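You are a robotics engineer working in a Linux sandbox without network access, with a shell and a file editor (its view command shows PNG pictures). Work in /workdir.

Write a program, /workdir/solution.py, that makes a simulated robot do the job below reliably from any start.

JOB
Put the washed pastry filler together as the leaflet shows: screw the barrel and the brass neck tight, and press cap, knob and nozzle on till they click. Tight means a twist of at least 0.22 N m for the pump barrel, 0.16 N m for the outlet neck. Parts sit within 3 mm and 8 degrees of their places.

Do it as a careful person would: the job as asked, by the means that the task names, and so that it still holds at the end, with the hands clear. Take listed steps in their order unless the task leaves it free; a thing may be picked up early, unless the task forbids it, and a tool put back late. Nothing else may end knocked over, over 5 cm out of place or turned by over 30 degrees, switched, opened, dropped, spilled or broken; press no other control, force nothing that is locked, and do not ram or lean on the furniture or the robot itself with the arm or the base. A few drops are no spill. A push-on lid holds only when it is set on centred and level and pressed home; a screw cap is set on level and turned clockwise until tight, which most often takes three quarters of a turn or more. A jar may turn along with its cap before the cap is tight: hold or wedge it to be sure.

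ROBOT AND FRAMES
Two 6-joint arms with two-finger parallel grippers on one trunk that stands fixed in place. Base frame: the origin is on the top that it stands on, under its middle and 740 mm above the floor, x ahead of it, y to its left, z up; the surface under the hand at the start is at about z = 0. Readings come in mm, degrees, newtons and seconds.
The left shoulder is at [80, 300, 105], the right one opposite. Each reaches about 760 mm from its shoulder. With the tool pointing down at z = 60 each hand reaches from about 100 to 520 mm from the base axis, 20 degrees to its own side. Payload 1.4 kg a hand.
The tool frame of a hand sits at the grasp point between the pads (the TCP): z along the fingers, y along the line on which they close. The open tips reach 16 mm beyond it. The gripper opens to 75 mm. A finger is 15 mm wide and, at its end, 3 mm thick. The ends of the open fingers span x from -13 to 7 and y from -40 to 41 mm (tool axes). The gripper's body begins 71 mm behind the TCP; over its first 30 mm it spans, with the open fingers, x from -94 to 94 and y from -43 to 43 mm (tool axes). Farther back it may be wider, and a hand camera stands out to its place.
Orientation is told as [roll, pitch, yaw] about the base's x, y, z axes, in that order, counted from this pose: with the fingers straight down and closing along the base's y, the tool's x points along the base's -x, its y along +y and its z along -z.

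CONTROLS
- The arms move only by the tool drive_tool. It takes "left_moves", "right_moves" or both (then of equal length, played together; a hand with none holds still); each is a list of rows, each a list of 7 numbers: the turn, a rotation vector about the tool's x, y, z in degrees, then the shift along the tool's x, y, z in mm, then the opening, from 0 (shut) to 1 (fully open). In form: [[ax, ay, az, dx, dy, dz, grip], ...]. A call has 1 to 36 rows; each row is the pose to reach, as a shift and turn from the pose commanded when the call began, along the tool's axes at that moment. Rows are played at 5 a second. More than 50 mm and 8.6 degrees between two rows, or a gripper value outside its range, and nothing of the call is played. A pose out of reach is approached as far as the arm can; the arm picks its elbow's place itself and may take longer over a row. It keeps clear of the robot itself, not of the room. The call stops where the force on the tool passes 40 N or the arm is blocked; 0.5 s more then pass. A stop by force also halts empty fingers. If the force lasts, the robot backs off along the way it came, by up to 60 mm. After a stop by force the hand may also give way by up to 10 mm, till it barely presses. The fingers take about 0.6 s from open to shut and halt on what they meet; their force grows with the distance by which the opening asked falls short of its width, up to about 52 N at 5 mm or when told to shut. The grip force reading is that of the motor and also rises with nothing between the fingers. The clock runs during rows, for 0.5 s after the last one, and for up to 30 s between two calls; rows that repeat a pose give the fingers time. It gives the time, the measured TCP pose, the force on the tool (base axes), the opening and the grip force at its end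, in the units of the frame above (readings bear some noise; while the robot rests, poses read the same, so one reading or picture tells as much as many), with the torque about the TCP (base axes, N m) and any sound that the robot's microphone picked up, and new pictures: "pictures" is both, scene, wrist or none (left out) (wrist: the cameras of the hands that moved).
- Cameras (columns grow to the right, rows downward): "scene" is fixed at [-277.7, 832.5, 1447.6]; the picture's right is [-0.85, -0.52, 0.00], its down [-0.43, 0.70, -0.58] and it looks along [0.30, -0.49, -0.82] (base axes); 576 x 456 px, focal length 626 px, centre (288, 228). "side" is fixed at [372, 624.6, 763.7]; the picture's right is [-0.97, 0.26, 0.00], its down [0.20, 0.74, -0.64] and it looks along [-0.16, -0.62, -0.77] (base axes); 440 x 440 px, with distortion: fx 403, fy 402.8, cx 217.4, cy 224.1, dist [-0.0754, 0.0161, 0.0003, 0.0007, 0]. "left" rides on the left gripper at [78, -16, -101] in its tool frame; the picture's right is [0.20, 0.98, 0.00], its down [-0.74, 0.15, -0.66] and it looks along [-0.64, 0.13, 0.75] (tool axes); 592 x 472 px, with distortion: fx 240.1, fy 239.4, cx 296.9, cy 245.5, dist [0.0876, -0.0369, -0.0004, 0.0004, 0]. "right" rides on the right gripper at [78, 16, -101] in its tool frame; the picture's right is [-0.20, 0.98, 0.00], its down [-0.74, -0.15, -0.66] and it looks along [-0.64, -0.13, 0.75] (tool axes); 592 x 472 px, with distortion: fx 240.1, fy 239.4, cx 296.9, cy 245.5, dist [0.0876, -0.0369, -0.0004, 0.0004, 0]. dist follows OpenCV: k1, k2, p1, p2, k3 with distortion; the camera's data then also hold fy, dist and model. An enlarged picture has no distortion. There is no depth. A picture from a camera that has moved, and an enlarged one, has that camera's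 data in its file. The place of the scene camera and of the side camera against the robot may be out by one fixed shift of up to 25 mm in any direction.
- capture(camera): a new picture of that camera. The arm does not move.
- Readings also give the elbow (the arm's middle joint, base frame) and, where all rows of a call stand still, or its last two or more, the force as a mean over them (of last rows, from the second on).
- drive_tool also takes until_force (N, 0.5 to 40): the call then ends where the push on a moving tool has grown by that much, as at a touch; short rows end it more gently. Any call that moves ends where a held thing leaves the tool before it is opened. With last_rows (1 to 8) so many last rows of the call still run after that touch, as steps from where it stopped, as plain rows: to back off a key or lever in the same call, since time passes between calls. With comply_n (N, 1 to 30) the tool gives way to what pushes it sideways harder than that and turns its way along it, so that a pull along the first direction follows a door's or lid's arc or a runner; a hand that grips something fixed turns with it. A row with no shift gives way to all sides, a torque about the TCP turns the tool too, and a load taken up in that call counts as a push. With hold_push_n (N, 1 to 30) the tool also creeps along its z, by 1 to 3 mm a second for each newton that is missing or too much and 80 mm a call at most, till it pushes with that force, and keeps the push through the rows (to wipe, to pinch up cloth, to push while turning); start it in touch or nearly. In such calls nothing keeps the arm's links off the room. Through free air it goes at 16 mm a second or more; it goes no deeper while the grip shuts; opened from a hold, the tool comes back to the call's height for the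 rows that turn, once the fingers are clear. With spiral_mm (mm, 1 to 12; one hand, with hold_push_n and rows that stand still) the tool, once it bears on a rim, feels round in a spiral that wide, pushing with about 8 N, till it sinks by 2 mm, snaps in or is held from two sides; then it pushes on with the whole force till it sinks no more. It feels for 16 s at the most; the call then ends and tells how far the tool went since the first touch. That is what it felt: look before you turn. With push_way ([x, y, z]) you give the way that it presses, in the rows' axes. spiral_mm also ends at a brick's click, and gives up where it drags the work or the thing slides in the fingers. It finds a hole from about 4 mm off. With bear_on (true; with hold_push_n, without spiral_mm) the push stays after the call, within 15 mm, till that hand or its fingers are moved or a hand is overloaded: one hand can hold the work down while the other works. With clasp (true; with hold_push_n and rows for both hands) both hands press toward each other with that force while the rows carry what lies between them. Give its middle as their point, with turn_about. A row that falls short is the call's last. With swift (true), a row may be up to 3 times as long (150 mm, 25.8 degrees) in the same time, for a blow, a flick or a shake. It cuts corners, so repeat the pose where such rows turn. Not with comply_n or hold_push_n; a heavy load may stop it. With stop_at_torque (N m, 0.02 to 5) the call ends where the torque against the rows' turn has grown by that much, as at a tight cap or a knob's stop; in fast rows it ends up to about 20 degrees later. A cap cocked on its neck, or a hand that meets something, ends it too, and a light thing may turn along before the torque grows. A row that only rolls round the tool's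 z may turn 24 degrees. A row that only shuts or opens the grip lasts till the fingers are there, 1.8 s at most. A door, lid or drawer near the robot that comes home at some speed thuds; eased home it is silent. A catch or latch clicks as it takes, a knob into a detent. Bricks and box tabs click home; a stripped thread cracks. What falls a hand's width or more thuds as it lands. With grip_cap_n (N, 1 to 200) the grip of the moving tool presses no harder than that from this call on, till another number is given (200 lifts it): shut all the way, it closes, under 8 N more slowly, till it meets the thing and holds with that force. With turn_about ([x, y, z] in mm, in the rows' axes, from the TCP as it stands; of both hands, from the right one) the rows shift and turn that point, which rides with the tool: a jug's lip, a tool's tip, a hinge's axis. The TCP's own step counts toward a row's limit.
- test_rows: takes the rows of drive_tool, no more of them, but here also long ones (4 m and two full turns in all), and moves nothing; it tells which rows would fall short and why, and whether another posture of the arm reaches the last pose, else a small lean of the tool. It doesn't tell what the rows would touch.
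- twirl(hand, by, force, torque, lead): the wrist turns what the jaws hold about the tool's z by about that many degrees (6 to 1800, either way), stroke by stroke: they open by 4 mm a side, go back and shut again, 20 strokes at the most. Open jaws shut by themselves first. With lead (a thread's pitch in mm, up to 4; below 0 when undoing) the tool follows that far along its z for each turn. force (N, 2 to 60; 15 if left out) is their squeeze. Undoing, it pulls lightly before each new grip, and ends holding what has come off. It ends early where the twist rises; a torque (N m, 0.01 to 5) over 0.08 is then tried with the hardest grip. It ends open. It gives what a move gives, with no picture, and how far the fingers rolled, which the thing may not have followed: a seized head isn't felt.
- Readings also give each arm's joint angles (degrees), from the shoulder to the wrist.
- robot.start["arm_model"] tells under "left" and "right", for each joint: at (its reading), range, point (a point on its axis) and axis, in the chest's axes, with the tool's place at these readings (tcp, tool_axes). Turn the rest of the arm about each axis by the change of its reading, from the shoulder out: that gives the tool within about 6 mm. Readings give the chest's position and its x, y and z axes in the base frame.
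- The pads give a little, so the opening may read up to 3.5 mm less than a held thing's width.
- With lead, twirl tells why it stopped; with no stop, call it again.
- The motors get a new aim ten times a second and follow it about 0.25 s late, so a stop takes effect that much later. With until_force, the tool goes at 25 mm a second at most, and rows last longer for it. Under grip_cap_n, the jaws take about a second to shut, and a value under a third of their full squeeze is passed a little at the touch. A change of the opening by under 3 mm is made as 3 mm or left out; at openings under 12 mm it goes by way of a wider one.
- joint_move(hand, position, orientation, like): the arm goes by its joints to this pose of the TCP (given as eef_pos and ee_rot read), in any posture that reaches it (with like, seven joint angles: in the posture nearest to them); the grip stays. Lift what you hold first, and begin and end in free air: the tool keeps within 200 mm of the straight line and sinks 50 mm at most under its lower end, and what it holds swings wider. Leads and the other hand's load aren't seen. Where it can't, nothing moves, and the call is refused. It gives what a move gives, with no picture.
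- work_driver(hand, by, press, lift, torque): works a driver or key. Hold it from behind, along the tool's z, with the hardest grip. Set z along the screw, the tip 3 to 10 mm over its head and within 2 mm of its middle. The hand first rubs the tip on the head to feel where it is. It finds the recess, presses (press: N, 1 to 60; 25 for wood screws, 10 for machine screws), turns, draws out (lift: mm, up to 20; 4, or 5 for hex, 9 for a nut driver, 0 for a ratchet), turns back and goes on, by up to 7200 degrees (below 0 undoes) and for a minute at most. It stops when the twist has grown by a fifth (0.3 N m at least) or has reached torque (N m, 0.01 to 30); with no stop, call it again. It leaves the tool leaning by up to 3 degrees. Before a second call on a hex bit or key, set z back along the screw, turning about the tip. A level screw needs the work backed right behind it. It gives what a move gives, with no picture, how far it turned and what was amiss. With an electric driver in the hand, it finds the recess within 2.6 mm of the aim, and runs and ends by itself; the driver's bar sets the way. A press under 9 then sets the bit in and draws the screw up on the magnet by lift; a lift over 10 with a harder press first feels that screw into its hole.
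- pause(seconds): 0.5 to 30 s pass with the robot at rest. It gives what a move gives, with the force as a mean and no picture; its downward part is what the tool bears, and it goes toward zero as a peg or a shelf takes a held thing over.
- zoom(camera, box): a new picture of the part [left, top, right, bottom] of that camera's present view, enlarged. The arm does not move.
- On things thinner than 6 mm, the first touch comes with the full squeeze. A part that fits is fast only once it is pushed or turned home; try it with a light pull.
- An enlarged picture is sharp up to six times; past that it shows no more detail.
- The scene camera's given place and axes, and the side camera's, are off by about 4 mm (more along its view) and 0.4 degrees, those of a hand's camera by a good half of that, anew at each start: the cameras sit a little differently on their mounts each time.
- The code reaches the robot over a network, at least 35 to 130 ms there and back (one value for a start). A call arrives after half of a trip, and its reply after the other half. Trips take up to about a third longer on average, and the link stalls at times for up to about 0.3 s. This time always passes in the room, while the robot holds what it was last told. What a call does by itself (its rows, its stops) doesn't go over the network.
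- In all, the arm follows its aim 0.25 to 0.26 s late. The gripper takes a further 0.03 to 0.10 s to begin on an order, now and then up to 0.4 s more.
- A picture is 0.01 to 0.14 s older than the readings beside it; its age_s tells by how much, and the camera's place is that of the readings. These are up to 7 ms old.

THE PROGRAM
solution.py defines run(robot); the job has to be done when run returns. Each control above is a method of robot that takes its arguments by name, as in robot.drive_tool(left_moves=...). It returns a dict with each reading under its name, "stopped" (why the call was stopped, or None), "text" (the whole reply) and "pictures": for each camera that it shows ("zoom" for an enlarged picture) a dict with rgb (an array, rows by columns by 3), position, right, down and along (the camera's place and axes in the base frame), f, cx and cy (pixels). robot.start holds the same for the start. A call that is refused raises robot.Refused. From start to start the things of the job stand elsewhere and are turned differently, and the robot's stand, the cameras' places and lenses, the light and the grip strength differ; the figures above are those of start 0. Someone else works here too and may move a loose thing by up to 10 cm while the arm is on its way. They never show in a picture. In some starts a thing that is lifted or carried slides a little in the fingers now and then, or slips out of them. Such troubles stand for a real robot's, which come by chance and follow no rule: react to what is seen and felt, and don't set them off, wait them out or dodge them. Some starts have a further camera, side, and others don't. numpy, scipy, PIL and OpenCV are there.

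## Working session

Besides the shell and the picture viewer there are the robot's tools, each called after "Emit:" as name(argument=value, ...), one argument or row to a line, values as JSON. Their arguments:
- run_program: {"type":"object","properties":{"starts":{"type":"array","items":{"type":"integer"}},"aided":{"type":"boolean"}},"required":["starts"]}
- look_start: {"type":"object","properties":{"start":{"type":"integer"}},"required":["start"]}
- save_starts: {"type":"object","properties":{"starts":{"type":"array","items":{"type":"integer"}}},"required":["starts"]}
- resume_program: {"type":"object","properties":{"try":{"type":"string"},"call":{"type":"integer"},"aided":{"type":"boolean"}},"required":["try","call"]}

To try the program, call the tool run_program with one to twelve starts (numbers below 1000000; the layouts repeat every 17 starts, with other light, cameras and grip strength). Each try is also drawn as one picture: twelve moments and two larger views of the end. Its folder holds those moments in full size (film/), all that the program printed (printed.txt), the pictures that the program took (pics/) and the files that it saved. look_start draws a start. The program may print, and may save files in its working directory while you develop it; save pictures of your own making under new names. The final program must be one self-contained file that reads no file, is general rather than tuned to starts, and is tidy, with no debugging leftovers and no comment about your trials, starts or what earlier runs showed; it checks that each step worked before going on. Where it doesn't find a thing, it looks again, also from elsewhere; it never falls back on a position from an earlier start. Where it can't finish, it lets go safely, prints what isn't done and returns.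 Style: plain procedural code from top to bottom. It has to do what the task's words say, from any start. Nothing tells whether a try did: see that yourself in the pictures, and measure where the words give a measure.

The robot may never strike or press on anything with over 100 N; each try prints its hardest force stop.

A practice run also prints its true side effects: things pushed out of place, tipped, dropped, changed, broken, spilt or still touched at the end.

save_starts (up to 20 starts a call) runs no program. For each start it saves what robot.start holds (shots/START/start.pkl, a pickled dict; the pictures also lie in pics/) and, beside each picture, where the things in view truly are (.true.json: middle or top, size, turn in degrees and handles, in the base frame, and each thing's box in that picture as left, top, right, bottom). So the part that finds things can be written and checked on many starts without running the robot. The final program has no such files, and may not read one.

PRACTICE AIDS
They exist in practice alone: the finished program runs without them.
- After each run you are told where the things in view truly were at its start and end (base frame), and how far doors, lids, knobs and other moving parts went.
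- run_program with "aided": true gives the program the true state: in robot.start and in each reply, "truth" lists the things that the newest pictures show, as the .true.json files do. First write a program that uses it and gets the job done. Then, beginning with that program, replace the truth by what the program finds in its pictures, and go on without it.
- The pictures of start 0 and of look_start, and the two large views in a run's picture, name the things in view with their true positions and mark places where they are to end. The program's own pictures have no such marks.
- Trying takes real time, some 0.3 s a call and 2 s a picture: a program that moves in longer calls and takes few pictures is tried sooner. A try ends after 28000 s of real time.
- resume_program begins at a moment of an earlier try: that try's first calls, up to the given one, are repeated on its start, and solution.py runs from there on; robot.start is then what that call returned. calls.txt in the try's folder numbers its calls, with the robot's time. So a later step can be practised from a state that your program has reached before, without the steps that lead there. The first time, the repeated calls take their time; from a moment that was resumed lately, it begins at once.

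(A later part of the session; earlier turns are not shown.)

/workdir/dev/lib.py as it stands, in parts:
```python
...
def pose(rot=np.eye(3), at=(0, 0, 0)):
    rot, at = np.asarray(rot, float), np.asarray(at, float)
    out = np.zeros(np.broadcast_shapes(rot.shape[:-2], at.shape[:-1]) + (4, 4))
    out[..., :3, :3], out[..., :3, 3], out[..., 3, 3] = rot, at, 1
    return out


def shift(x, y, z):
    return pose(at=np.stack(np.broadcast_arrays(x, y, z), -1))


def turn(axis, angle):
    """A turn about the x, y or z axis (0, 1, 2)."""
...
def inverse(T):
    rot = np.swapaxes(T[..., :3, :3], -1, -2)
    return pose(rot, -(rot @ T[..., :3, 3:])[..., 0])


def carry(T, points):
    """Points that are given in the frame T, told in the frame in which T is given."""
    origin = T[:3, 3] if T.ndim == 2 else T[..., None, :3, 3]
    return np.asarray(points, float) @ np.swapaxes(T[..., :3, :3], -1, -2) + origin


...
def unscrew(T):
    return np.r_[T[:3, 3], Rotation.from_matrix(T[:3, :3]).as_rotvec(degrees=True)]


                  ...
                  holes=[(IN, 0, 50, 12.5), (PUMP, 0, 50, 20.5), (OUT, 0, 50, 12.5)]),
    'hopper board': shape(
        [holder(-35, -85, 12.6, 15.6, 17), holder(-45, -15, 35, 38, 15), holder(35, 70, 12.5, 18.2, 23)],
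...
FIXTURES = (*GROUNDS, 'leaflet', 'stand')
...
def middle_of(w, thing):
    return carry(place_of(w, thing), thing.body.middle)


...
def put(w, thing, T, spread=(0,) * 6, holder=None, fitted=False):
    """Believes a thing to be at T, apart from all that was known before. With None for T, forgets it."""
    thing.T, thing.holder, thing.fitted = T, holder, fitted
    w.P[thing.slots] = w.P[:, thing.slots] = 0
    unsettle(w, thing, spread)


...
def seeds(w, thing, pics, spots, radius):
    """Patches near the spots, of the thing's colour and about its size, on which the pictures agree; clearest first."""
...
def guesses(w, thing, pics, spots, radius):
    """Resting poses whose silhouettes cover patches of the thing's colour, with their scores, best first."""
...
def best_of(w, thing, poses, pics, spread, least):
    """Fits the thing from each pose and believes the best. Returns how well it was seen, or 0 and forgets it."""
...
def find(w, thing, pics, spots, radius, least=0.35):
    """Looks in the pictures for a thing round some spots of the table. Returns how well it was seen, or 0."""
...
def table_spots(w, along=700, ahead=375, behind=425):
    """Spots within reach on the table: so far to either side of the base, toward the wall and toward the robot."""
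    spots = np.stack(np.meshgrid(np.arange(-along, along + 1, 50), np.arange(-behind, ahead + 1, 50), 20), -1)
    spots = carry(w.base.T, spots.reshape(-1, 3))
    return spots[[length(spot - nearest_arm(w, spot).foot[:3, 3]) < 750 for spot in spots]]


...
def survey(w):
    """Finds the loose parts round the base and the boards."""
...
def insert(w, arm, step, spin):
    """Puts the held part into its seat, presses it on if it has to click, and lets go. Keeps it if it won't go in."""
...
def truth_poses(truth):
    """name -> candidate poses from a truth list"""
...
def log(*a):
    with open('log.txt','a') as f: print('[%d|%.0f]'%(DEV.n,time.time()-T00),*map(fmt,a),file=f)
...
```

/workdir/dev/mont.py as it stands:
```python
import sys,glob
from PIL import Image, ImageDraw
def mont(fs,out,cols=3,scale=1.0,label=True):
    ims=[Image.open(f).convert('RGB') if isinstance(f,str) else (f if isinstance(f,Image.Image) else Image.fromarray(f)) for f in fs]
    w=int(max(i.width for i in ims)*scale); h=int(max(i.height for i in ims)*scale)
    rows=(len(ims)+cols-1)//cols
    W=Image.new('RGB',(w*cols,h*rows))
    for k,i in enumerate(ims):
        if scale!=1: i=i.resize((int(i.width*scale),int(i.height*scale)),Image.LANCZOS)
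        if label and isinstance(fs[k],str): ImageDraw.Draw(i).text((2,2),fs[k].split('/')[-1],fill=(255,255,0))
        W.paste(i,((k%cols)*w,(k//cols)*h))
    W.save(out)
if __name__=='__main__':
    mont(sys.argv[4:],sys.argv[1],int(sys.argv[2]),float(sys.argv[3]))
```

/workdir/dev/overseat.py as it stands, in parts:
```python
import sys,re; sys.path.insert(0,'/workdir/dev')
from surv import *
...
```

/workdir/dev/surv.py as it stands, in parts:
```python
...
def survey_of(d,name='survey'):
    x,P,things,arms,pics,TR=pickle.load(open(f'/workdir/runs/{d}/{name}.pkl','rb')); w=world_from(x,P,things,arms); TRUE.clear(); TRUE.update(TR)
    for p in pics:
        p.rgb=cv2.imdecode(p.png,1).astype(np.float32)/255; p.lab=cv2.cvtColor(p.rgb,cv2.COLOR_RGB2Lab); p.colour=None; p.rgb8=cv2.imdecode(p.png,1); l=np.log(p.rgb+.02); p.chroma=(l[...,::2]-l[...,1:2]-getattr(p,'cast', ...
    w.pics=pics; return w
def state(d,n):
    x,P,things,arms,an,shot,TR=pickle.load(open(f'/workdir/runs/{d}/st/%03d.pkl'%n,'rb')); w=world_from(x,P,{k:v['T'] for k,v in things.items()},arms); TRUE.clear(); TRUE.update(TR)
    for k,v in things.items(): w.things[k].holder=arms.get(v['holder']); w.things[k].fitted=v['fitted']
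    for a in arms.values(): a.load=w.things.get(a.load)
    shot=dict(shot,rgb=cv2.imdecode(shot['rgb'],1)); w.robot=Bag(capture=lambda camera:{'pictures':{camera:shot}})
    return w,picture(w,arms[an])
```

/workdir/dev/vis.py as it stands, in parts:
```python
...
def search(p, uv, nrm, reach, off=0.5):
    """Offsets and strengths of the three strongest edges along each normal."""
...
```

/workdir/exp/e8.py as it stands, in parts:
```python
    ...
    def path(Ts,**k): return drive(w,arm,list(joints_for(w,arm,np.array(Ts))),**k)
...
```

```bash
cd /workdir; export OMP_NUM_THREADS=1 OPENBLAS_NUM_THREADS=1; cat > /tmp/b2.py <<'E'
import sys,glob,pickle,re,time; sys.path.insert(0,'/workdir/dev')
from surv import *
d='041_start112'
for n in (36,38,40):
    w,pic=state(d,n); th=w.things['hopper board']
    B=truth_poses([TRUE['base']])['base'][0]; H=truth_poses([TRUE['hopper board']])['hopper board'][0]
    if (w.base.T[:3,0]@B[:3,0])<0: B=B@turn(2,180)
    T=w.base.T@inverse(B)@H
    print('true',unscrew(T))
    # where the picture is aimed
    ray=pic.pose[:3,:3]@np.r_[(pic.lens.size/2-pic.lens.centre)/pic.lens.focal,1]; aim=pic.pose[:3,3]-ray*pic.pose[2,3]/ray[2]; print('aim',aim)
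    for off in ((0,0),(20,0),(-20,0),(0,20),(0,-20),(40,0),(-40,0),(0,40),(0,-40),tuple(aim[:2]-T[:2,3])):
        near=T[:3,3]+[*off,0]
        g=guesses(w,th,[pic],[near],140)
        s=find(w,th,[pic],[near],140,0.2)
        print(n,np.round(off),'find %.2f'%s,None if th.T is None else np.round(unscrew(inverse(T)@th.T)),len(g),[(round(float(a),2),np.round(unscrew(inverse(T)@b)[[0,1,5]]).astype(int).tolist()) for a,b in g[:3]], np.round([carry(inverse(T),s)[:2] for s in seeds(w,th,[pic],[near],140)]).tolist())
        put(w,th,None)
E
python3 /tmp/b2.py
```

```text
true [343.4  377.08  -0.01  -0.    -0.   -87.82]
aim [344.62 397.37   0.  ]
36 [0 0] find 0.50 [-7. -5.  0. -1.  2. -1.] 24 [(0.59, [-9, -4, 178]), (0.59, [-9, -4, -2]), (0.53, [-9, -21, 163])] [[-27.0, -38.0]]
36 [20  0] find 0.50 [-7. -5.  0. -1.  2. -1.] 24 [(0.59, [-8, 3, 178]), (0.59, [-8, 3, -2]), (0.53, [-9, -14, 163])] [[-27.0, -31.0]]
36 [-20   0] find 0.50 [-7. -5.  0. -1.  2. -1.] 24 [(0.59, [-9, 2, 178]), (0.59, [-9, 2, -2]), (0.53, [-9, -15, 163])] [[-27.0, -32.0]]
36 [ 0 20] find 0.50 [-7. -5.  0. -1.  2. -1.] 24 [(0.59, [-3, -4, 178]), (0.59, [-3, -4, -2]), (0.52, [-39, -37, 88])] [[-21.0, -38.0]]
36 [  0 -20] find 0.50 [-7. -5.  0. -1.  2. -1.] 24 [(0.55, [-1, 9, 178]), (0.55, [-1, 9, -2]), (0.51, [-37, -24, 88])] [[-20.0, -25.0]]
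36 [40  0] find 0.50 [-7. -5.  0. -1.  2. -1.] 24 [(0.58, [-9, -3, 178]), (0.58, [-9, -3, -2]), (0.53, [-44, -36, 88])] [[-27.0, -36.0]]
36 [-40   0] find 0.50 [-7. -5.  0. -1.  2. -1.] 24 [(0.55, [-31, -26, 88]), (0.55, [-31, -26, -92]), (0.53, [-13, 8, 178])] [[-14.0, -27.0]]
36 [ 0 40] find 0.40 [-31. -30.  -1.   1.   2.  89.] 24 [(0.55, [-32, -25, 88]), (0.55, [-32, -25, -92]), (0.51, [-16, -42, 103])] [[-15.0, -25.0]]
36 [  0 -40] find 0.50 [-7. -5.  0. -1.  2. -1.] 24 [(0.55, [-7, 9, 178]), (0.55, [-7, 9, -2]), (0.52, [-43, -24, 88])] [[-26.0, -25.0]]
36 [ 1. 20.] find 0.50 [-7. -5.  0. -1.  2. -1.] 24 [(0.58, [-3, -3, 178]), (0.58, [-3, -3, -2]), (0.51, [-4, -20, 163])] [[-22.0, -37.0]]
true [343.4  377.08  -0.01  -0.    -0.   -87.82]
aim [343.1  382.12   0.  ]
38 [0 0] find 0.50 [-6. -0.  1. -1.  2. -1.] 24 [(0.52, [-9, -4, 178]), (0.52, [-9, -4, -2]), (0.49, [-10, -38, 103])] [[-27.0, -38.0]]
38 [20  0] find 0.50 [-6. -0.  1. -1.  2. -1.] 24 [(0.53, [-9, -10, 178]), (0.53, [-9, -10, -2]), (0.51, [-10, -44, 103])] [[-27.0, -44.0]]
38 [-20   0] find 0.50 [-6. -0.  1. -1.  2. -1.] 24 [(0.53, [-9, -11, 178]), (0.53, [-9, -11, -2]), (0.51, [-10, -45, 103])] [[-28.0, -45.0]]
38 [ 0 20] find 0.50 [-6. -0.  1. -1.  2. -1.] 24 [(0.51, [1, -4, 178]), (0.51, [1, -4, -2]), (0.48, [-34, -20, 88])] [[-34.0, -37.0]]
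38 [  0 -20] find 0.50 [-6. -0.  1. -1.  2. -1.] 24 [(0.5, [-32, -20, 88]), (0.5, [-32, -20, -92]), (0.49, [3, -4, 178])] [[-33.0, -37.0]]
38 [40  0] find 0.50 [-6. -0.  1. -0.  2. -1.] 24 [(0.53, [-9, -3, 178]), (0.53, [-9, -3, -2]), (0.5, [-10, -37, 103])] [[-27.0, -36.0]]
38 [-40   0] find 0.50 [-6. -0.  1. -1.  2. -1.] 24 [(0.53, [-9, -5, 178]), (0.53, [-9, -5, -2]), (0.49, [-44, -21, 88])] [[-27.0, -39.0]]
38 [ 0 40] find 0.50 [-6. -0.  1. -1.  2. -1.] 24 [(0.52, [-11, -38, 103]), (0.52, [-11, -38, -77]), (0.51, [-29, -38, 88])] [[-29.0, -38.0]]
38 [  0 -40] find 0.50 [-6. -0.  1. -0.  2. -1.] 24 [(0.53, [-7, -4, 178]), (0.53, [-7, -4, -2]), (0.5, [-43, -37, 88])] [[-26.0, -38.0]]
38 [-0.  5.] find 0.50 [-6. -0.  1. -1.  2. -1.] 24 [(0.51, [-32, -21, 88]), (0.51, [-32, -21, -92]), (0.5, [-15, -38, 103])] [[-32.0, -38.0]]
true [343.4  377.08  -0.01  -0.    -0.   -87.82]
aim [353.86 372.22   0.  ]
40 [0 0] find 0.50 [-3. -1.  4.  1.  1. -1.] 24 [(0.59, [-9, -4, 178]), (0.59, [-9, -4, -2]), (0.54, [-9, -21, 103])] [[-27.0, -38.0]]
40 [20  0] find 0.51 [-32. -28. -22.   6.  -8. -90.] 24 [(0.62, [-8, 3, 178]), (0.62, [-8, 3, -2]), (0.56, [-27, -31, 88])] [[-27.0, -31.0]]
40 [-20   0] find 0.51 [-32. -28. -23.   6.  -8. -90.] 24 [(0.62, [-9, 2, 178]), (0.62, [-9, 2, -2]), (0.56, [-27, -32, 88])] [[-27.0, -32.0]]
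40 [ 0 20] find 0.52 [-27. -27. -14.   7.  -9. -90.] 24 [(0.59, [-2, 9, 178]), (0.59, [-2, 9, -2]), (0.54, [-3, -8, -167])] [[-21.0, -25.0]]
40 [  0 -20] find 0.51 [-27. -27. -14.   7.  -9. -90.] 24 [(0.57, [-1, 9, 178]), (0.57, [-1, 9, -2]), (0.52, [-2, -9, -167])] [[-20.0, -25.0]]
40 [40  0] find 0.50 [-3. -1.  4.  1.  1. -1.] 24 [(0.59, [-9, -3, 178]), (0.59, [-9, -3, -2]), (0.54, [8, -21, 118])] [[-27.0, -36.0]]
40 [-40   0] find 0.51 [-31. -28. -21.   6.  -8. -90.] 24 [(0.61, [-8, 8, 178]), (0.61, [-8, 8, -2]), (0.56, [-27, -26, 88])] [[-27.0, -26.0]]
40 [ 0 40] find 0.50 [-3. -1.  4.  1.  1. -1.] 24 [(0.57, [-10, -4, 178]), (0.57, [-10, -4, -2]), (0.52, [-10, -4, -167])] [[-29.0, -38.0]]
40 [  0 -40] find 0.50 [-3. -1.  4.  1.  1. -1.] 24 [(0.59, [-7, -4, 178]), (0.59, [-7, -4, -2]), (0.55, [-8, -21, 103])] [[-26.0, -38.0]]
40 [10. -5.] find 0.51 [-31. -28. -20.   6.  -8. -90.] 24 [(0.6, [-4, 6, 178]), (0.6, [-4, 6, -2]), (0.56, [-4, -11, -167])] [[-22.0, -27.0]]
```

```bash
cd /workdir; export OMP_NUM_THREADS=1 OPENBLAS_NUM_THREADS=1; cat > /tmp/b3.py <<'E'
import sys,glob,pickle,re,time,os; sys.path.insert(0,'/workdir/dev')
from surv import *
import lib
lib.log=lambda *a:None
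for d in sys.argv[1:]:
    if not os.path.exists(f'/workdir/runs/{d}/survey.pkl'): continue
    w=survey_of(d); pics=w.pics
    out=[]
    for th in w.things.values():
        if th.name not in FIXTURES:
            s=find(w,th,pics,table_spots(w,450,200,250),50,0.3)
            if th.kind=='ball':
                out.append((round(s,2),None if th.T is None else np.round(carry(inverse(w.things['hopper board'].T),middle_of(w,th))).astype(int).tolist()))
    th=w.things['ball 2']; s3=None
    keep=th.T
    # a third ball: the best ghost
    g=w.things['ball']; th.not_at=[middle_of(w,th)] if th.T is not None else []
    s3=find(w,th,pics,table_spots(w,450,200,250),50,0.1); th.not_at=[]
    put(w,g,None); put(w,th,None)
    ped=[round(best_of(w,th,[w.things['hopper board'].T@shift(x,-85,19)],pics,[4,4,5,11,11,25],0),2) for x in (20,70)]
    print(d,out,'ghost %.2f'%s3,'ped',ped,flush=True)
E
(python3 /tmp/b3.py 041_start115 041_start118 041_start121 039_start94 039_start95 039_start96 039_start99 039_start101 > /tmp/o1.txt 2>&1 &) ; timeout 550 python3 /tmp/b3.py 039_start105 039_start109 039_start111 038_start100 038_start102 038_start103 038_start104 038_start106; sleep 15; cat /tmp/o1.txt
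```

```text
038_start100 [(np.float64(0.56), [20, -85, 28]), (np.float64(0.31), [70, -77, 29])] ghost 0.28 ped [np.float64(0.56), np.float64(0.31)]
038_start102 [(np.float64(0.65), [71, -86, 27]), (np.float64(0.57), [20, -86, 28])] ghost 0.31 ped [np.float64(0.57), np.float64(0.65)]
038_start103 [(np.float64(0.7), [70, -85, 30]), (np.float64(0.68), [20, -85, 29])] ghost 0.39 ped [np.float64(0.7), np.float64(0.69)]
038_start104 [(np.float64(0.61), [19, -86, 29]), (np.float64(0.61), [69, -85, 28])] ghost 0.40 ped [np.float64(0.61), np.float64(0.61)]
038_start106 [(np.float64(0.61), [21, -85, 27]), (np.float64(0.57), [72, -85, 24])] ghost 0.30 ped [np.float64(0.6), np.float64(0.58)]
041_start115 [(np.float64(0.57), [28, -86, 19]), (np.float64(0.49), [70, -86, 27])] ghost 0.31 ped [np.float64(0.55), np.float64(0.45)]
041_start118 [(np.float64(0.64), [20, -84, 26]), (np.float64(0.54), [70, -84, 27])] ghost 0.27 ped [np.float64(0.64), np.float64(0.54)]
041_start121 [(np.float64(0.64), [19, -84, 26]), (np.float64(0.62), [70, -85, 27])] ghost 0.28 ped [np.float64(0.65), np.float64(0.62)]
```

```bash
cd /workdir; export OMP_NUM_THREADS=1 OPENBLAS_NUM_THREADS=1; ls -d runs/*/st | wc -l; grep -H "inspect ball" runs/0[234]*/log.txt | awk '{print}' | sed 's/runs\///; s/\/log.txt:/ /' | awk '{z=$(NF-6); print}' | grep -v " 2[5-9]\.[0-9]\] \[\| 3[01]\.[0-9]\] \[" | tail -40; df -h /workdir | tail -1
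```

```text
109
036_start98 [72|227] inspect ball [182.2 -27.1 29.3] 0.59 [0.1 1.4 2. ] tilt 3/0
036_start98 [109|273] inspect ball 2 [146.1 8.6 28.5] 0.67 [ 0.4 -0.6  1.1] tilt 1/0
036_start99 [79|230] inspect ball [138.5 10.1 24.7] 0.49 [-3.2  0.  -1.4] tilt 3/0
036_start99 [109|268] inspect ball 2 [175.1 -24.6 25.8] 0.66 [-0.2  1.   1.6] tilt 0/0
038_start100 [78|269] inspect ball [251.8 246.4 28.1] 0.66 [-1.3  0.7  1. ] tilt 1/0
038_start100 [113|319] inspect ball 2 [260.0 196.4 29.7] 0.57 [-0.2  0.   2.2] tilt 0/0
038_start101 [71|257] inspect ball [264.1 35.5 27.4] 0.58 [-1.   0.4  0.8] tilt 0/0
038_start101 [106|311] inspect ball 2 [264.8 86.5 26.6] 0.62 [-1.3  0.6  0.4] tilt 1/0
038_start102 [76|272] inspect ball [249.2 232.3 27.6] 0.61 [-0.5  0.6  1.4] tilt 1/0
038_start102 [107|316] inspect ball 2 [251.2 282.7 27.6] 0.67 [-1.   0.6  0.6] tilt 2/0
038_start103 [72|213] inspect ball [268.7 396.3 29.8] 0.69 [-0.9  0.3  2. ] tilt 1/0
038_start103 [101|258] inspect ball 2 [262.5 446.2 28.9] 0.67 [-1.  -0.3  1.3] tilt 2/0
038_start104 [75|260] inspect ball [267.0 106.4 27.6] 0.59 [-0.2  0.4  1.3] tilt 0/0
038_start104 [107|312] inspect ball 2 [266.0 157.3 29.6] 0.66 [-1.2 -0.6  1.7] tilt 1/0
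038_start104 [129|350] inspect ball 2 [267.2 157.3 28.5] 0.63 [-1.1 -2.4  3.1] tilt 2/0
038_start105 [76|261] inspect ball [268.3 204.1 31.3] 0.57 [-0.7  0.3  2.2] tilt 1/0
038_start105 [103|302] inspect ball 2 [268.3 254.7 27.0] 0.65 [-0.9 -0.6  1.6] tilt 1/0
038_start106 [77|272] inspect ball [238.5 268.6 26.1] 0.65 [-3.6 -0.5  1.8] tilt 0/0
038_start106 [110|320] inspect ball 2 [240.7 217.8 23.8] 0.67 [-3.3 -1.2  2.3] tilt 2/0
038_start107 [72|254] inspect ball [283.0 388.0 26.8] 0.65 [-0.9  1.2  1.8] tilt 1/0
038_start107 [99|295] inspect ball 2 [275.4 437.5 27.0] 0.62 [-0.9  1.2  1.2] tilt 1/0
038_start108 [75|261] inspect ball [251.4 131.8 28.4] 0.61 [0.3 0.5 2. ] tilt 1/0
038_start108 [111|310] inspect ball 2 [260.0 183.8 27.1] 0.68 [-0.2 -0.7  0.7] tilt 2/0
038_start109 [74|250] inspect ball [259.4 322.0 27.9] 0.67 [-1.1 -0.2  1. ] tilt 1/0
038_start109 [107|297] inspect ball 2 [248.1 273.6 28.7] 0.68 [-0.3 -0.4  1.9] tilt 1/0
038_start110 [78|259] inspect ball [243.1 214.3 28.8] 0.67 [-0.8  0.2  2.1] tilt 1/0
038_start110 [109|300] inspect ball 2 [250.9 263.3 26.8] 0.70 [-1.1  0.1  1. ] tilt 0/0
038_start111 [79|261] inspect ball [269.4 211.9 29.3] 0.65 [-0.3  0.1  1.2] tilt 2/0
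038_start111 [114|307] inspect ball 2 [275.9 164.7 21.2] 0.64 [-0.1 -1.1  1.6] tilt 0/0
041_start112 [82|193] inspect ball [245.5 369.0 6.2] 0
041_start112 [92|216] inspect ball [266.8 363.2 16.1] 0
041_start112 [134|322] inspect ball [467.6 -488.0 7.6] 0
041_start112 [185|435] inspect ball [681.7 -73.9 7.5] 0
041_start112 [209|490] inspect ball [-24.8 -88.1 6.8] 0
041_start112 [213|500] inspect ball [499.9 -493.5 7.4] 0
041_start112 [247|575] inspect ball [683.2 -73.9 7.4] 0
041_start112 [293|690] inspect ball [258.3 361.1 8.3] 0
041_start112 [318|756] inspect ball [68.9 -495.6 7.0] 0
041_start112 [323|774] inspect ball [686.5 340.2 7.9] 0
041_start115 [83|221] inspect ball [149.1 2.4 18.9] [-0.3  0.9  1.2] tilt 2/0
/dev/vda        252G   23G   59G  29% /
```

```bash
cd /workdir; grep -H "inspect ball" runs/0[23]*/log.txt | python3 -c "
import sys,re,numpy as np
rows=[]
for l in sys.stdin:
    m=re.search(r'runs/(\S+)/log.txt:\[(\d+)\|\d+\] inspect ball( 2)? \[([^\]]*)\] (0\.\d+|0)\s*(\[([^\]]*)\])?',l)
    if not m: continue
    e=np.array(m.group(7).split(),float) if m.group(7) else None
    rows.append((m.group(1),int(m.group(2)),float(m.group(5)),m.group(4),None if e is None else round(float(np.linalg.norm(e)),1)))
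ok=[r[2] for r in rows if r[4] is not None and r[4]<8]
print(len(rows),len(ok),np.percentile(ok,[0,1,5,10,50]))
for r in rows:
    if r[4] is not None and (r[4]>=8 or r[2]<0.52): print(r)
"
```

```text
157 140 [0.38 0.41 0.48 0.56 0.63]
('026_start38', 80, 0.52, '244.1 215.5 30.2', 9.3)
('026_start38', 109, 0.45, '232.4 272.7 17.4', 9.5)
('026_start38', 201, 0.57, '248.5 272.8 18.6', 10.2)
('029_start52', 82, 0.49, '265.7 447.3 28.9', 3.0)
('029_start55', 65, 0.38, '244.0 216.7 22.0', 7.4)
('029_start55', 94, 0.67, '242.1 268.4 20.9', 9.0)
('029_start62', 62, 0.37, '269.7 256.8 27.2', 16.1)
('029_start62', 70, 0.45, '282.4 263.1 21.8', 10.4)
('029_start62', 122, 0.41, '271.2 210.3 21.7', 4.2)
('029_start65', 65, 0.48, '137.1 12.7 27.8', 3.2)
('031_start81', 83, 0.54, '145.7 7.9 19.1', 9.3)
('031_start82', 85, 0.73, '132.7 13.3 22.7', 10.1)
('034_start70', 98, 0.41, '246.6 56.3 7.2', 1.2)
('034_start70', 106, 0.42, '247.6 55.5 7.2', 1.1)
('035_start86', 103, 0.48, '270.4 395.8 26.2', 2.9)
('035_start87', 110, 0.43, '266.8 106.0 27.3', 1.2)
('035_start92', 103, 0.45, '259.0 316.9 21.0', 8.8)
('036_start87', 108, 0.42, '267.6 105.2 27.9', 1.0)
('036_start99', 79, 0.49, '138.5 10.1 24.7', 3.5)
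```

```bash
cd /workdir; sed -n 80,278p src/h_plan.py; cat src/f_move.py | sed -n 1,123p
```

```text
        return {3: 0, 7: 0, 11: 0, 13.5: 0, 15.5: 0}
    if kind == 'barrel' and not final:
        return {3: 0, 7: 0, 11: 0, 13.5: 30, 16: 60}
    return {3: 0, 7: 0, 11: 0, 13.5: 30}


def grips_of(arm, thing):
    """All grips on a thing, as poses G of the tool in its frame, apart from the spin about its axis."""
    body, out = thing.body, []
    for heights, width, (low, high), aside, final in PINCHES[thing.kind]:
        places, balls = pad_places(thing.kind, final), hand_balls(arm, width + 3 + 2 * bool(aside))
        for height, lean, ahead in product(heights, np.r_[-LEANS[:0:-1], LEANS, 180], places):
            G = shift(0, aside, height) @ turn(1, lean + 180) @ shift(1, 0, -ahead)
            x, _, z = carry(inverse(G), np.outer(np.arange(low, high + 0.5), UP)).T
            on_pads = ((z < 16) & (z > -12) & (x < 7) & (x > np.interp(z, (-12, 16), (-29, -4.4)))).sum()
            if (distance_to(body, carry(G, balls[:, :3])) > balls[:, 3] - 0.5).all():
                cost = 60 / (on_pads + 4) + 0.25 * ahead + 0.03 * abs(height - body.middle[2]) + places[ahead]
                out.append((G, width, lean, cost, final))
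    if thing.kind in ENDWISE:
        for lean, ahead in product((-90, 90), (5, 9, 12)):
            G = pose(at=body.middle) @ turn(1, lean + 180) @ turn(2, 90) @ shift(1, 0, -ahead)
            out.append((G, body.high[2], lean, 12 + ahead, False))
    return Bag(**dict(zip(('G', 'width', 'lean', 'cost', 'final'), map(np.array, zip(*out)))))


def batches(items):
    """The items in lots that are small enough to be reckoned with at once."""
    return np.array_split(items, len(items) // 500 + 1) if len(items) else []


def cheapest(costs):
    return np.unravel_index(costs.argmin(), costs.shape)


def grip_costs(w, arm, T, G, opening, rise, spins=SPINS, slack=0):
    """The cost of each grip at each spin on a thing at T; endless where the arm can't take it and then rise so far.

    Slack eases the margins, for a grip that came out a little off the planned one."""
    tools = (T @ turn(2, spins)) @ G[:, None]
    costs = np.full(tools.shape[:2], np.inf)
    grip, spin = np.nonzero(carry(tools, HAND_CORNERS)[..., 2].min(-1) > -slack)
    q = joints_for(w, arm, tools[grip, spin])
    ok = joint_room(q) > 2 - slack
    grip, spin, q = grip[ok], spin[ok], q[ok]
    tools = tools[grip, spin]
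    risen = joints_for(w, arm, shift(0, 0, np.broadcast_to(rise, len(G))[grip]) @ tools)
    room = np.minimum(joint_room(q), joint_room(risen) + 1 + slack)
    for lot in batches(np.nonzero(room > 2 - slack)[0]):
        gaps = clearance(w, arm, q[lot], opening[grip[lot]])
        cost = np.interp(gaps, (-2, 0.8, 2, 5, 20), (130, 12, 5, 2, 0.4)) + 25 / np.maximum(room[lot], 0.5)
        cost = cost + 0.03 * np.abs(q[lot, 4]) + 0.01 * np.abs(q[lot, 5])
        cost += 0.06 * np.maximum(length(tools[lot, :2, 3] - arm.foot[:2, 3]) - 420, 0)
        costs[grip[lot], spin[lot]] = np.where(gaps > 0.8 - slack, cost, np.inf)
    return costs


def raised(tool, height):
    """The tool moved up as steeply as it can be while the open fingers slide off what lies between them."""
    closing = tool[..., :3, 1]
    return pose(at=height * unit(UP - closing * closing[..., 2:])) @ tool


def approach_costs(w, arm, tools, opening):
    """For each pose of the tool, the cost of what the open fingers pass closely on their way down to it."""
    balls = hand_balls(arm, opening)[:, :2 * len(FINGER_BALLS)]
    centres = np.concatenate([carry(raised(tools, height), balls[..., :3]) for height in (8, 18, 30)], 1)
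    gaps = room_round(w, centres, np.tile(balls[0, :, 3], 3)).min(1)
    return np.where(gaps > -0.7, np.interp(gaps, (-0.7, 1, 3), (60, 8, 0)), np.inf)


def pick_costs(w, arm, thing, grips, spins):
    """The costs of taking a thing where it lies, by how far the fingers open, grip and spin, and those spins."""
    spins = spins + np.degrees(np.arctan2(thing.T[2, 1], thing.T[2, 0]))
    costs = np.array([grip_costs(w, arm, thing.T, grips.G, grips.width + spare, 45, spins, 1.5) + 30 / spare
                      for spare in SPARES])
    for lot in batches(np.argwhere(np.isfinite(costs))):
        spare, grip, spin = lot.T
        tools = thing.T @ turn(2, spins[spin]) @ grips.G[grip]
        costs[spare, grip, spin] += approach_costs(w, arm, tools, grips.width[grip] + np.take(SPARES, spare))
    if thing.kind == 'barrel' and abs(thing.T[2, 2]) < 0.5:
        # It rolls off at a touch, so the fingers had better open wide.
        costs[1] += 12
    if thing.kind == 'cage':
        # Its stem is held best by its faces.
        costs += 6 * np.abs(np.sin(np.radians(spins)))
    return costs + grips.cost[:, None] + 25 * np.abs((thing.T @ turn(2, spins))[:, 2, 1]), spins


def rest_costs(w, arm, rest, G, width, slack=0):
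    """The costs of setting a thing down, by how far it leans as it is let go, grip and spin."""
    out = []
    for slant in SLANTS:
        T = shift(0, 0, abs(slant) / 6) @ rest.T
        out.append(grip_costs(w, arm, T, G @ turn(1, slant), width + 14, 45, rest.spins, slack) + abs(slant))
    return np.array(out)


def seat_costs(w, arm, thing, step, G, width, spins=SPINS, slack=0):
    """The cost of fitting the part with each grip at each spin."""
    lean = angle_between(-G[:, :3, 2], UP)
    costs = np.full((len(G), len(spins)), np.inf)
    ok = lean < step.lean + 3 * slack
    rise = np.maximum(hovers(step)[0] - step.release, thing.body.high[2] + 18 - G[ok, 2, 3])
    costs[ok] = grip_costs(w, arm, seat_pose(w, step, step.release), G[ok], width[ok] + 10, rise, spins, slack)
    return costs + 0.12 * lean[:, None]


def free_spots(w, thing, count):
    """Places on the bare table with room round them, among the fixtures that stand on it."""
    corners = [carry(other.T, other.body.skin)[:, :2] for other in placed(w) if other.name in FIXTURES]
    sides = ConvexHull(np.concatenate(corners)).equations
    spots = grid_round(AHEAD, 10, 20, 30).reshape(-1, 3)
    spots = spots[((spots[:, :2] @ sides[:, :2].T + sides[:, 2]).max(1) < -20) & (spots[:, 0] > 110)]
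    room = np.full(len(spots), 90.0)
    for other in standing(w):
        if other is not thing:
            room = np.minimum(room, distance_to(other.body, carry(inverse(place_of(w, other)), spots)))
    wish, out = room - 0.04 * length(spots - w.base.T[:3, 3]), []
    for _ in range(count):
        best = wish.argmax()
        if room[best] > thing.body.size + 12:
            out.append(spots[best])
        wish -= 60 * np.exp(-(length(spots - spots[best]) / 80) ** 2)
    return out


def onward_costs(w, thing, step, grips, taking):
    """For each arm and grip, the cost of fitting the part right away and the least cost by way of setting it down.

    Also returns where it may be set down; such rests are tried only as far as the costs of taking it call for them."""
    arms, rests = w.arms.values(), []
    direct = np.array([seat_costs(w, arm, thing, step, grips.G, grips.width).min(1) for arm in arms])
    onward = direct = np.where(grips.final, direct, np.inf)
    lying = turn(2, np.arange(0, 360, 45)) @ turn(1, LYING.get(thing.kind, 90))
    for turns, spins, count, enough in (([np.eye(4)], SPINS, 8, 45), (lying, np.array([0, 180]), 5, 55)):
        if (taking + onward).min() <= enough:
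            break
        for spot, rot in product(free_spots(w, thing, count), turns):
            rest = Bag(T=at_rest(w, thing.body, spot, rot), spins=spins)
            rest.costs = np.array([rest_costs(w, arm, rest, grips.G, grips.width).min(2) for arm in arms])
            rests.append(rest)
        for _ in range(3):
            for rest in rests:
                rest.value = (rest.costs[:, 0] + grips.cost + onward).min() + 20 + 5 * len(thing.tried)
            onward = np.min([direct] + [rest.costs.min(1) + rest.value for rest in rests], 0)
    return direct, onward, rests


def plan_grip(w, thing, step):
    """The best arm and grip to take a thing with, and where it may be set down for a better grip; or None."""
    arms = list(w.arms.values())
    grips = grips_of(arms[0], thing)
    repeats = np.zeros((2, len(grips.lean)))
    for name, lean in thing.tried:
        repeats[HANDS.index(name)] += np.abs(grips.lean - lean) < 10
    for spins in (SPINS, FINE_SPINS):
        picks = [pick_costs(w, arm, thing, grips, spins) for arm in arms]
        taking = np.array([costs.min((0, 2)) for costs, _ in picks]) + 5 * repeats ** 2
        if taking.min() < 35:
            break
    if np.isinf(taking).all():
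        log('plan', thing.name, 'none')  #DEV
        return None
    # Once it is in the hand, it no longer stands in the way.
    kept, thing.T = thing.T, None
    direct, onward, rests = onward_costs(w, thing, step, grips, taking)
    thing.T = kept
    hand, grip = best = cheapest(taking + onward)
    log('plan', thing.name, arms[hand].name, 'lean', grips.lean[grip], 'G', grips.G[grip][:3, 3], 'first', taking[best], 'last', direct[best], 'onward', onward[best], len(rests))  #DEV
    if np.isinf(taking[best] + onward[best]):
        return None
    costs, spins = picks[hand]
    spare, spin = cheapest(costs[:, grip])
    thing.tried.append((arms[hand].name, grips.lean[grip]))
    for rest in rests:
        rest.spins = rest.spins - spins[spin]
    return Bag(arm=arms[hand], G=turn(2, spins[spin]) @ grips.G[grip], width=grips.width[grip],
               opening=grips.width[grip] + SPARES[spare], direct=direct[best] <= onward[best], rests=rests)


def plan_stroke(w, thing, T, rise):
    """The arm and the grip with which a part at T is best turned, and the degrees of a stroke; or None."""
    kept, thing.T = thing.T, None
    best, best_cost = None, np.inf
    for arm in w.arms.values():
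        grips = grips_of(arm, thing)
        ok = grips.final & (np.abs(grips.lean) < 40)
        G, width = grips.G[ok], grips.width[ok]
        turning = grip_costs(w, arm, T, G, width + 12, 0)
        taking = grip_costs(w, arm, T, G, width + 12, rise) + (grips.cost + 0.2 * np.abs(grips.lean))[ok, None]
        for count in range(1, 11):
            costs = np.max([np.roll(turning, k, -1) for k in range(count + 1)], 0) + taking + 70 / count
            if costs.min() < best_cost:
                (grip, spin), best_cost = cheapest(costs), costs.min()
                best = Bag(arm=arm, G=turn(2, SPINS[spin]) @ G[grip], width=width[grip], stroke=15 * count)
    thing.T = kept
    return best


# ---------------------------------------------------------------- moving

PARK = {'left': np.array([60, -25, 95, 70, 0, 0.0]), 'right': np.array([-60, -25, 95, 70, 0, 0.0])}


class Slipped(Exception):
    """The part has left the fingers of the arm that is passed along."""


def drive(w, arm, goals, grip=None, rest=1, step=40, **options):
    """Leads the joints through the goals, aiming a little ahead to make up for friction. Returns the last reply."""
    arm.grip = arm.grip if grip is None else float(np.clip(grip / 75, 0, 1))
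    before, aims, passed = arm.aim - arm.lead, [arm.aim], [arm.q, *goals[:-1]]
    for goal in goals:
        least, most = np.minimum(arm.lead, -0.55 * LAG), np.maximum(arm.lead, 0.55 * LAG)
        arm.lead = np.clip(arm.lead + 0.3 * (goal - before), least, most)
        aims.append(goal + arm.lead)
        before = goal
    path = np.array(waypoints(arm.aim, aims[1:], step) + aims[-1:] * rest)
    for first in range(0, len(path), 36):
        postures = path[first:first + 36]
        moves = inverse(chain(arm.aim)[-1]) @ chain(postures)[-1]
        rows = [[*np.roll(unscrew(move), 3).tolist(), arm.grip] for move in moves]
        reply = read(w, w.robot.drive_tool(**{arm.name + '_moves': rows}, **options))
        arm.aim = arm.q + arm.lead if reply['stopped'] else postures[-1]
        if reply['stopped']:
            break
    for move in np.diff([*passed, arm.q], axis=0):
        arm.way = np.clip(arm.way + move / 0.14, -1, 1)
    if arm.load and arm.gap < arm.empty:
        put(w, arm.load, at_rest(w, arm.load.body, middle_of(w, arm.load)))
        arm.load = None
        raise Slipped(arm)
    return reply


def in_reach(w, arm, tools):
    """The postures for these poses of the tool, up to the first one that the arm can't take."""
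    return list(takewhile(lambda q: joint_room(q) > -1.5, joints_for(w, arm, np.asarray(tools))))


def settle(arm, gain=0.65):
    """In free air, learns how far the joints trail their aim."""
    lag = arm.aim - arm.q
    excess = lag - np.clip(lag, -1.3 * LAG, 1.3 * LAG)
    arm.aim, arm.lead = arm.aim - excess, arm.lead + gain * (lag - excess - arm.lead)


def slide(w, arm, T, step=10, **options):
    """Moves the tool in a straight line to T, as far as the arm reaches."""
    here = tool_pose(w, arm, arm.aim - arm.lead)
    move = unscrew(inverse(here) @ T)
    count = int(max(length(move[:3]) / step, length(move[3:]) / 5)) + 1
    return drive(w, arm, in_reach(w, arm, [here @ screw(move * (i + 1) / count) for i in range(count)]), **options)


def lift(w, arm, height):
    slide(w, arm, shift(0, 0, height) @ tool_pose(w, arm))


def reach(w, arm, T, within=0.9, tries=4, **options):
    """Slides the tool to T and makes good what it falls short, unless it touches. Says whether it got there."""
    force = arm.force
    for _ in range(tries):
        stopped = slide(w, arm, T, **options)['stopped']
        miss = tool_pose(w, arm)[:3, 3] - T[:3, 3]
        if stopped or length(miss) > 10:
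            return False
        settle(arm)
        log('   reach', miss)  #DEV
        if length(miss * [1, 1, 0.6]) < within or arm.force[2] > force[2] + 12:
            break
    return length(miss) < 2 + within


def travel(w, arm, goal):
    """Takes the arm to a posture through free air, gently if it carries something. Says whether it got there."""
    way = joint_room(goal) > -1.5 and (route(w, arm, goal, 20) or route(w, arm, goal, 6))
    if not way:
        log('no route', arm.q, goal)  #DEV
        return False
    stopped = drive(w, arm, way, step=14 if arm.load else 40)['stopped']
    settle(arm, 1)
    return not stopped and length(arm.q - goal) < 8


def travel_to(w, arm, T):
    return travel(w, arm, joints_for(w, arm, T))


def parked(arm):
    return length(arm.q - PARK[arm.name]) <= 10


def park(w, arm):
    if not parked(arm) and not travel(w, arm, PARK[arm.name]):
        drive(w, arm, [arm.q - [0, 20, 0, 0, 0, 0], PARK[arm.name]])


def take_turn(w, arm):
    """Parks the other arm, so that this one has the table to itself."""
    park(w, other_arm(w, arm))


def set_fingers(w, arm, gap, squeeze=200):
    drive(w, arm, [], grip=gap, rest=3, grip_cap_n=squeeze)


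def open_fingers(w, arm, gap):
    """Opens the fingers. Tips that are wedged in a hole are drawn out first, so that they lift nothing along."""
    set_fingers(w, arm, gap)
    if arm.gap < gap - 5:
        log('WEDGED', arm.gap)  #DEV
        set_fingers(w, arm, arm.gap - 3, 5)
        lift(w, arm, 7)
        set_fingers(w, arm, gap)


def holds(arm, width):
    """Whether the shut fingers have something of this width between them."""
    return max(width - 6, 0.4 * width) < arm.gap < width + 3
```

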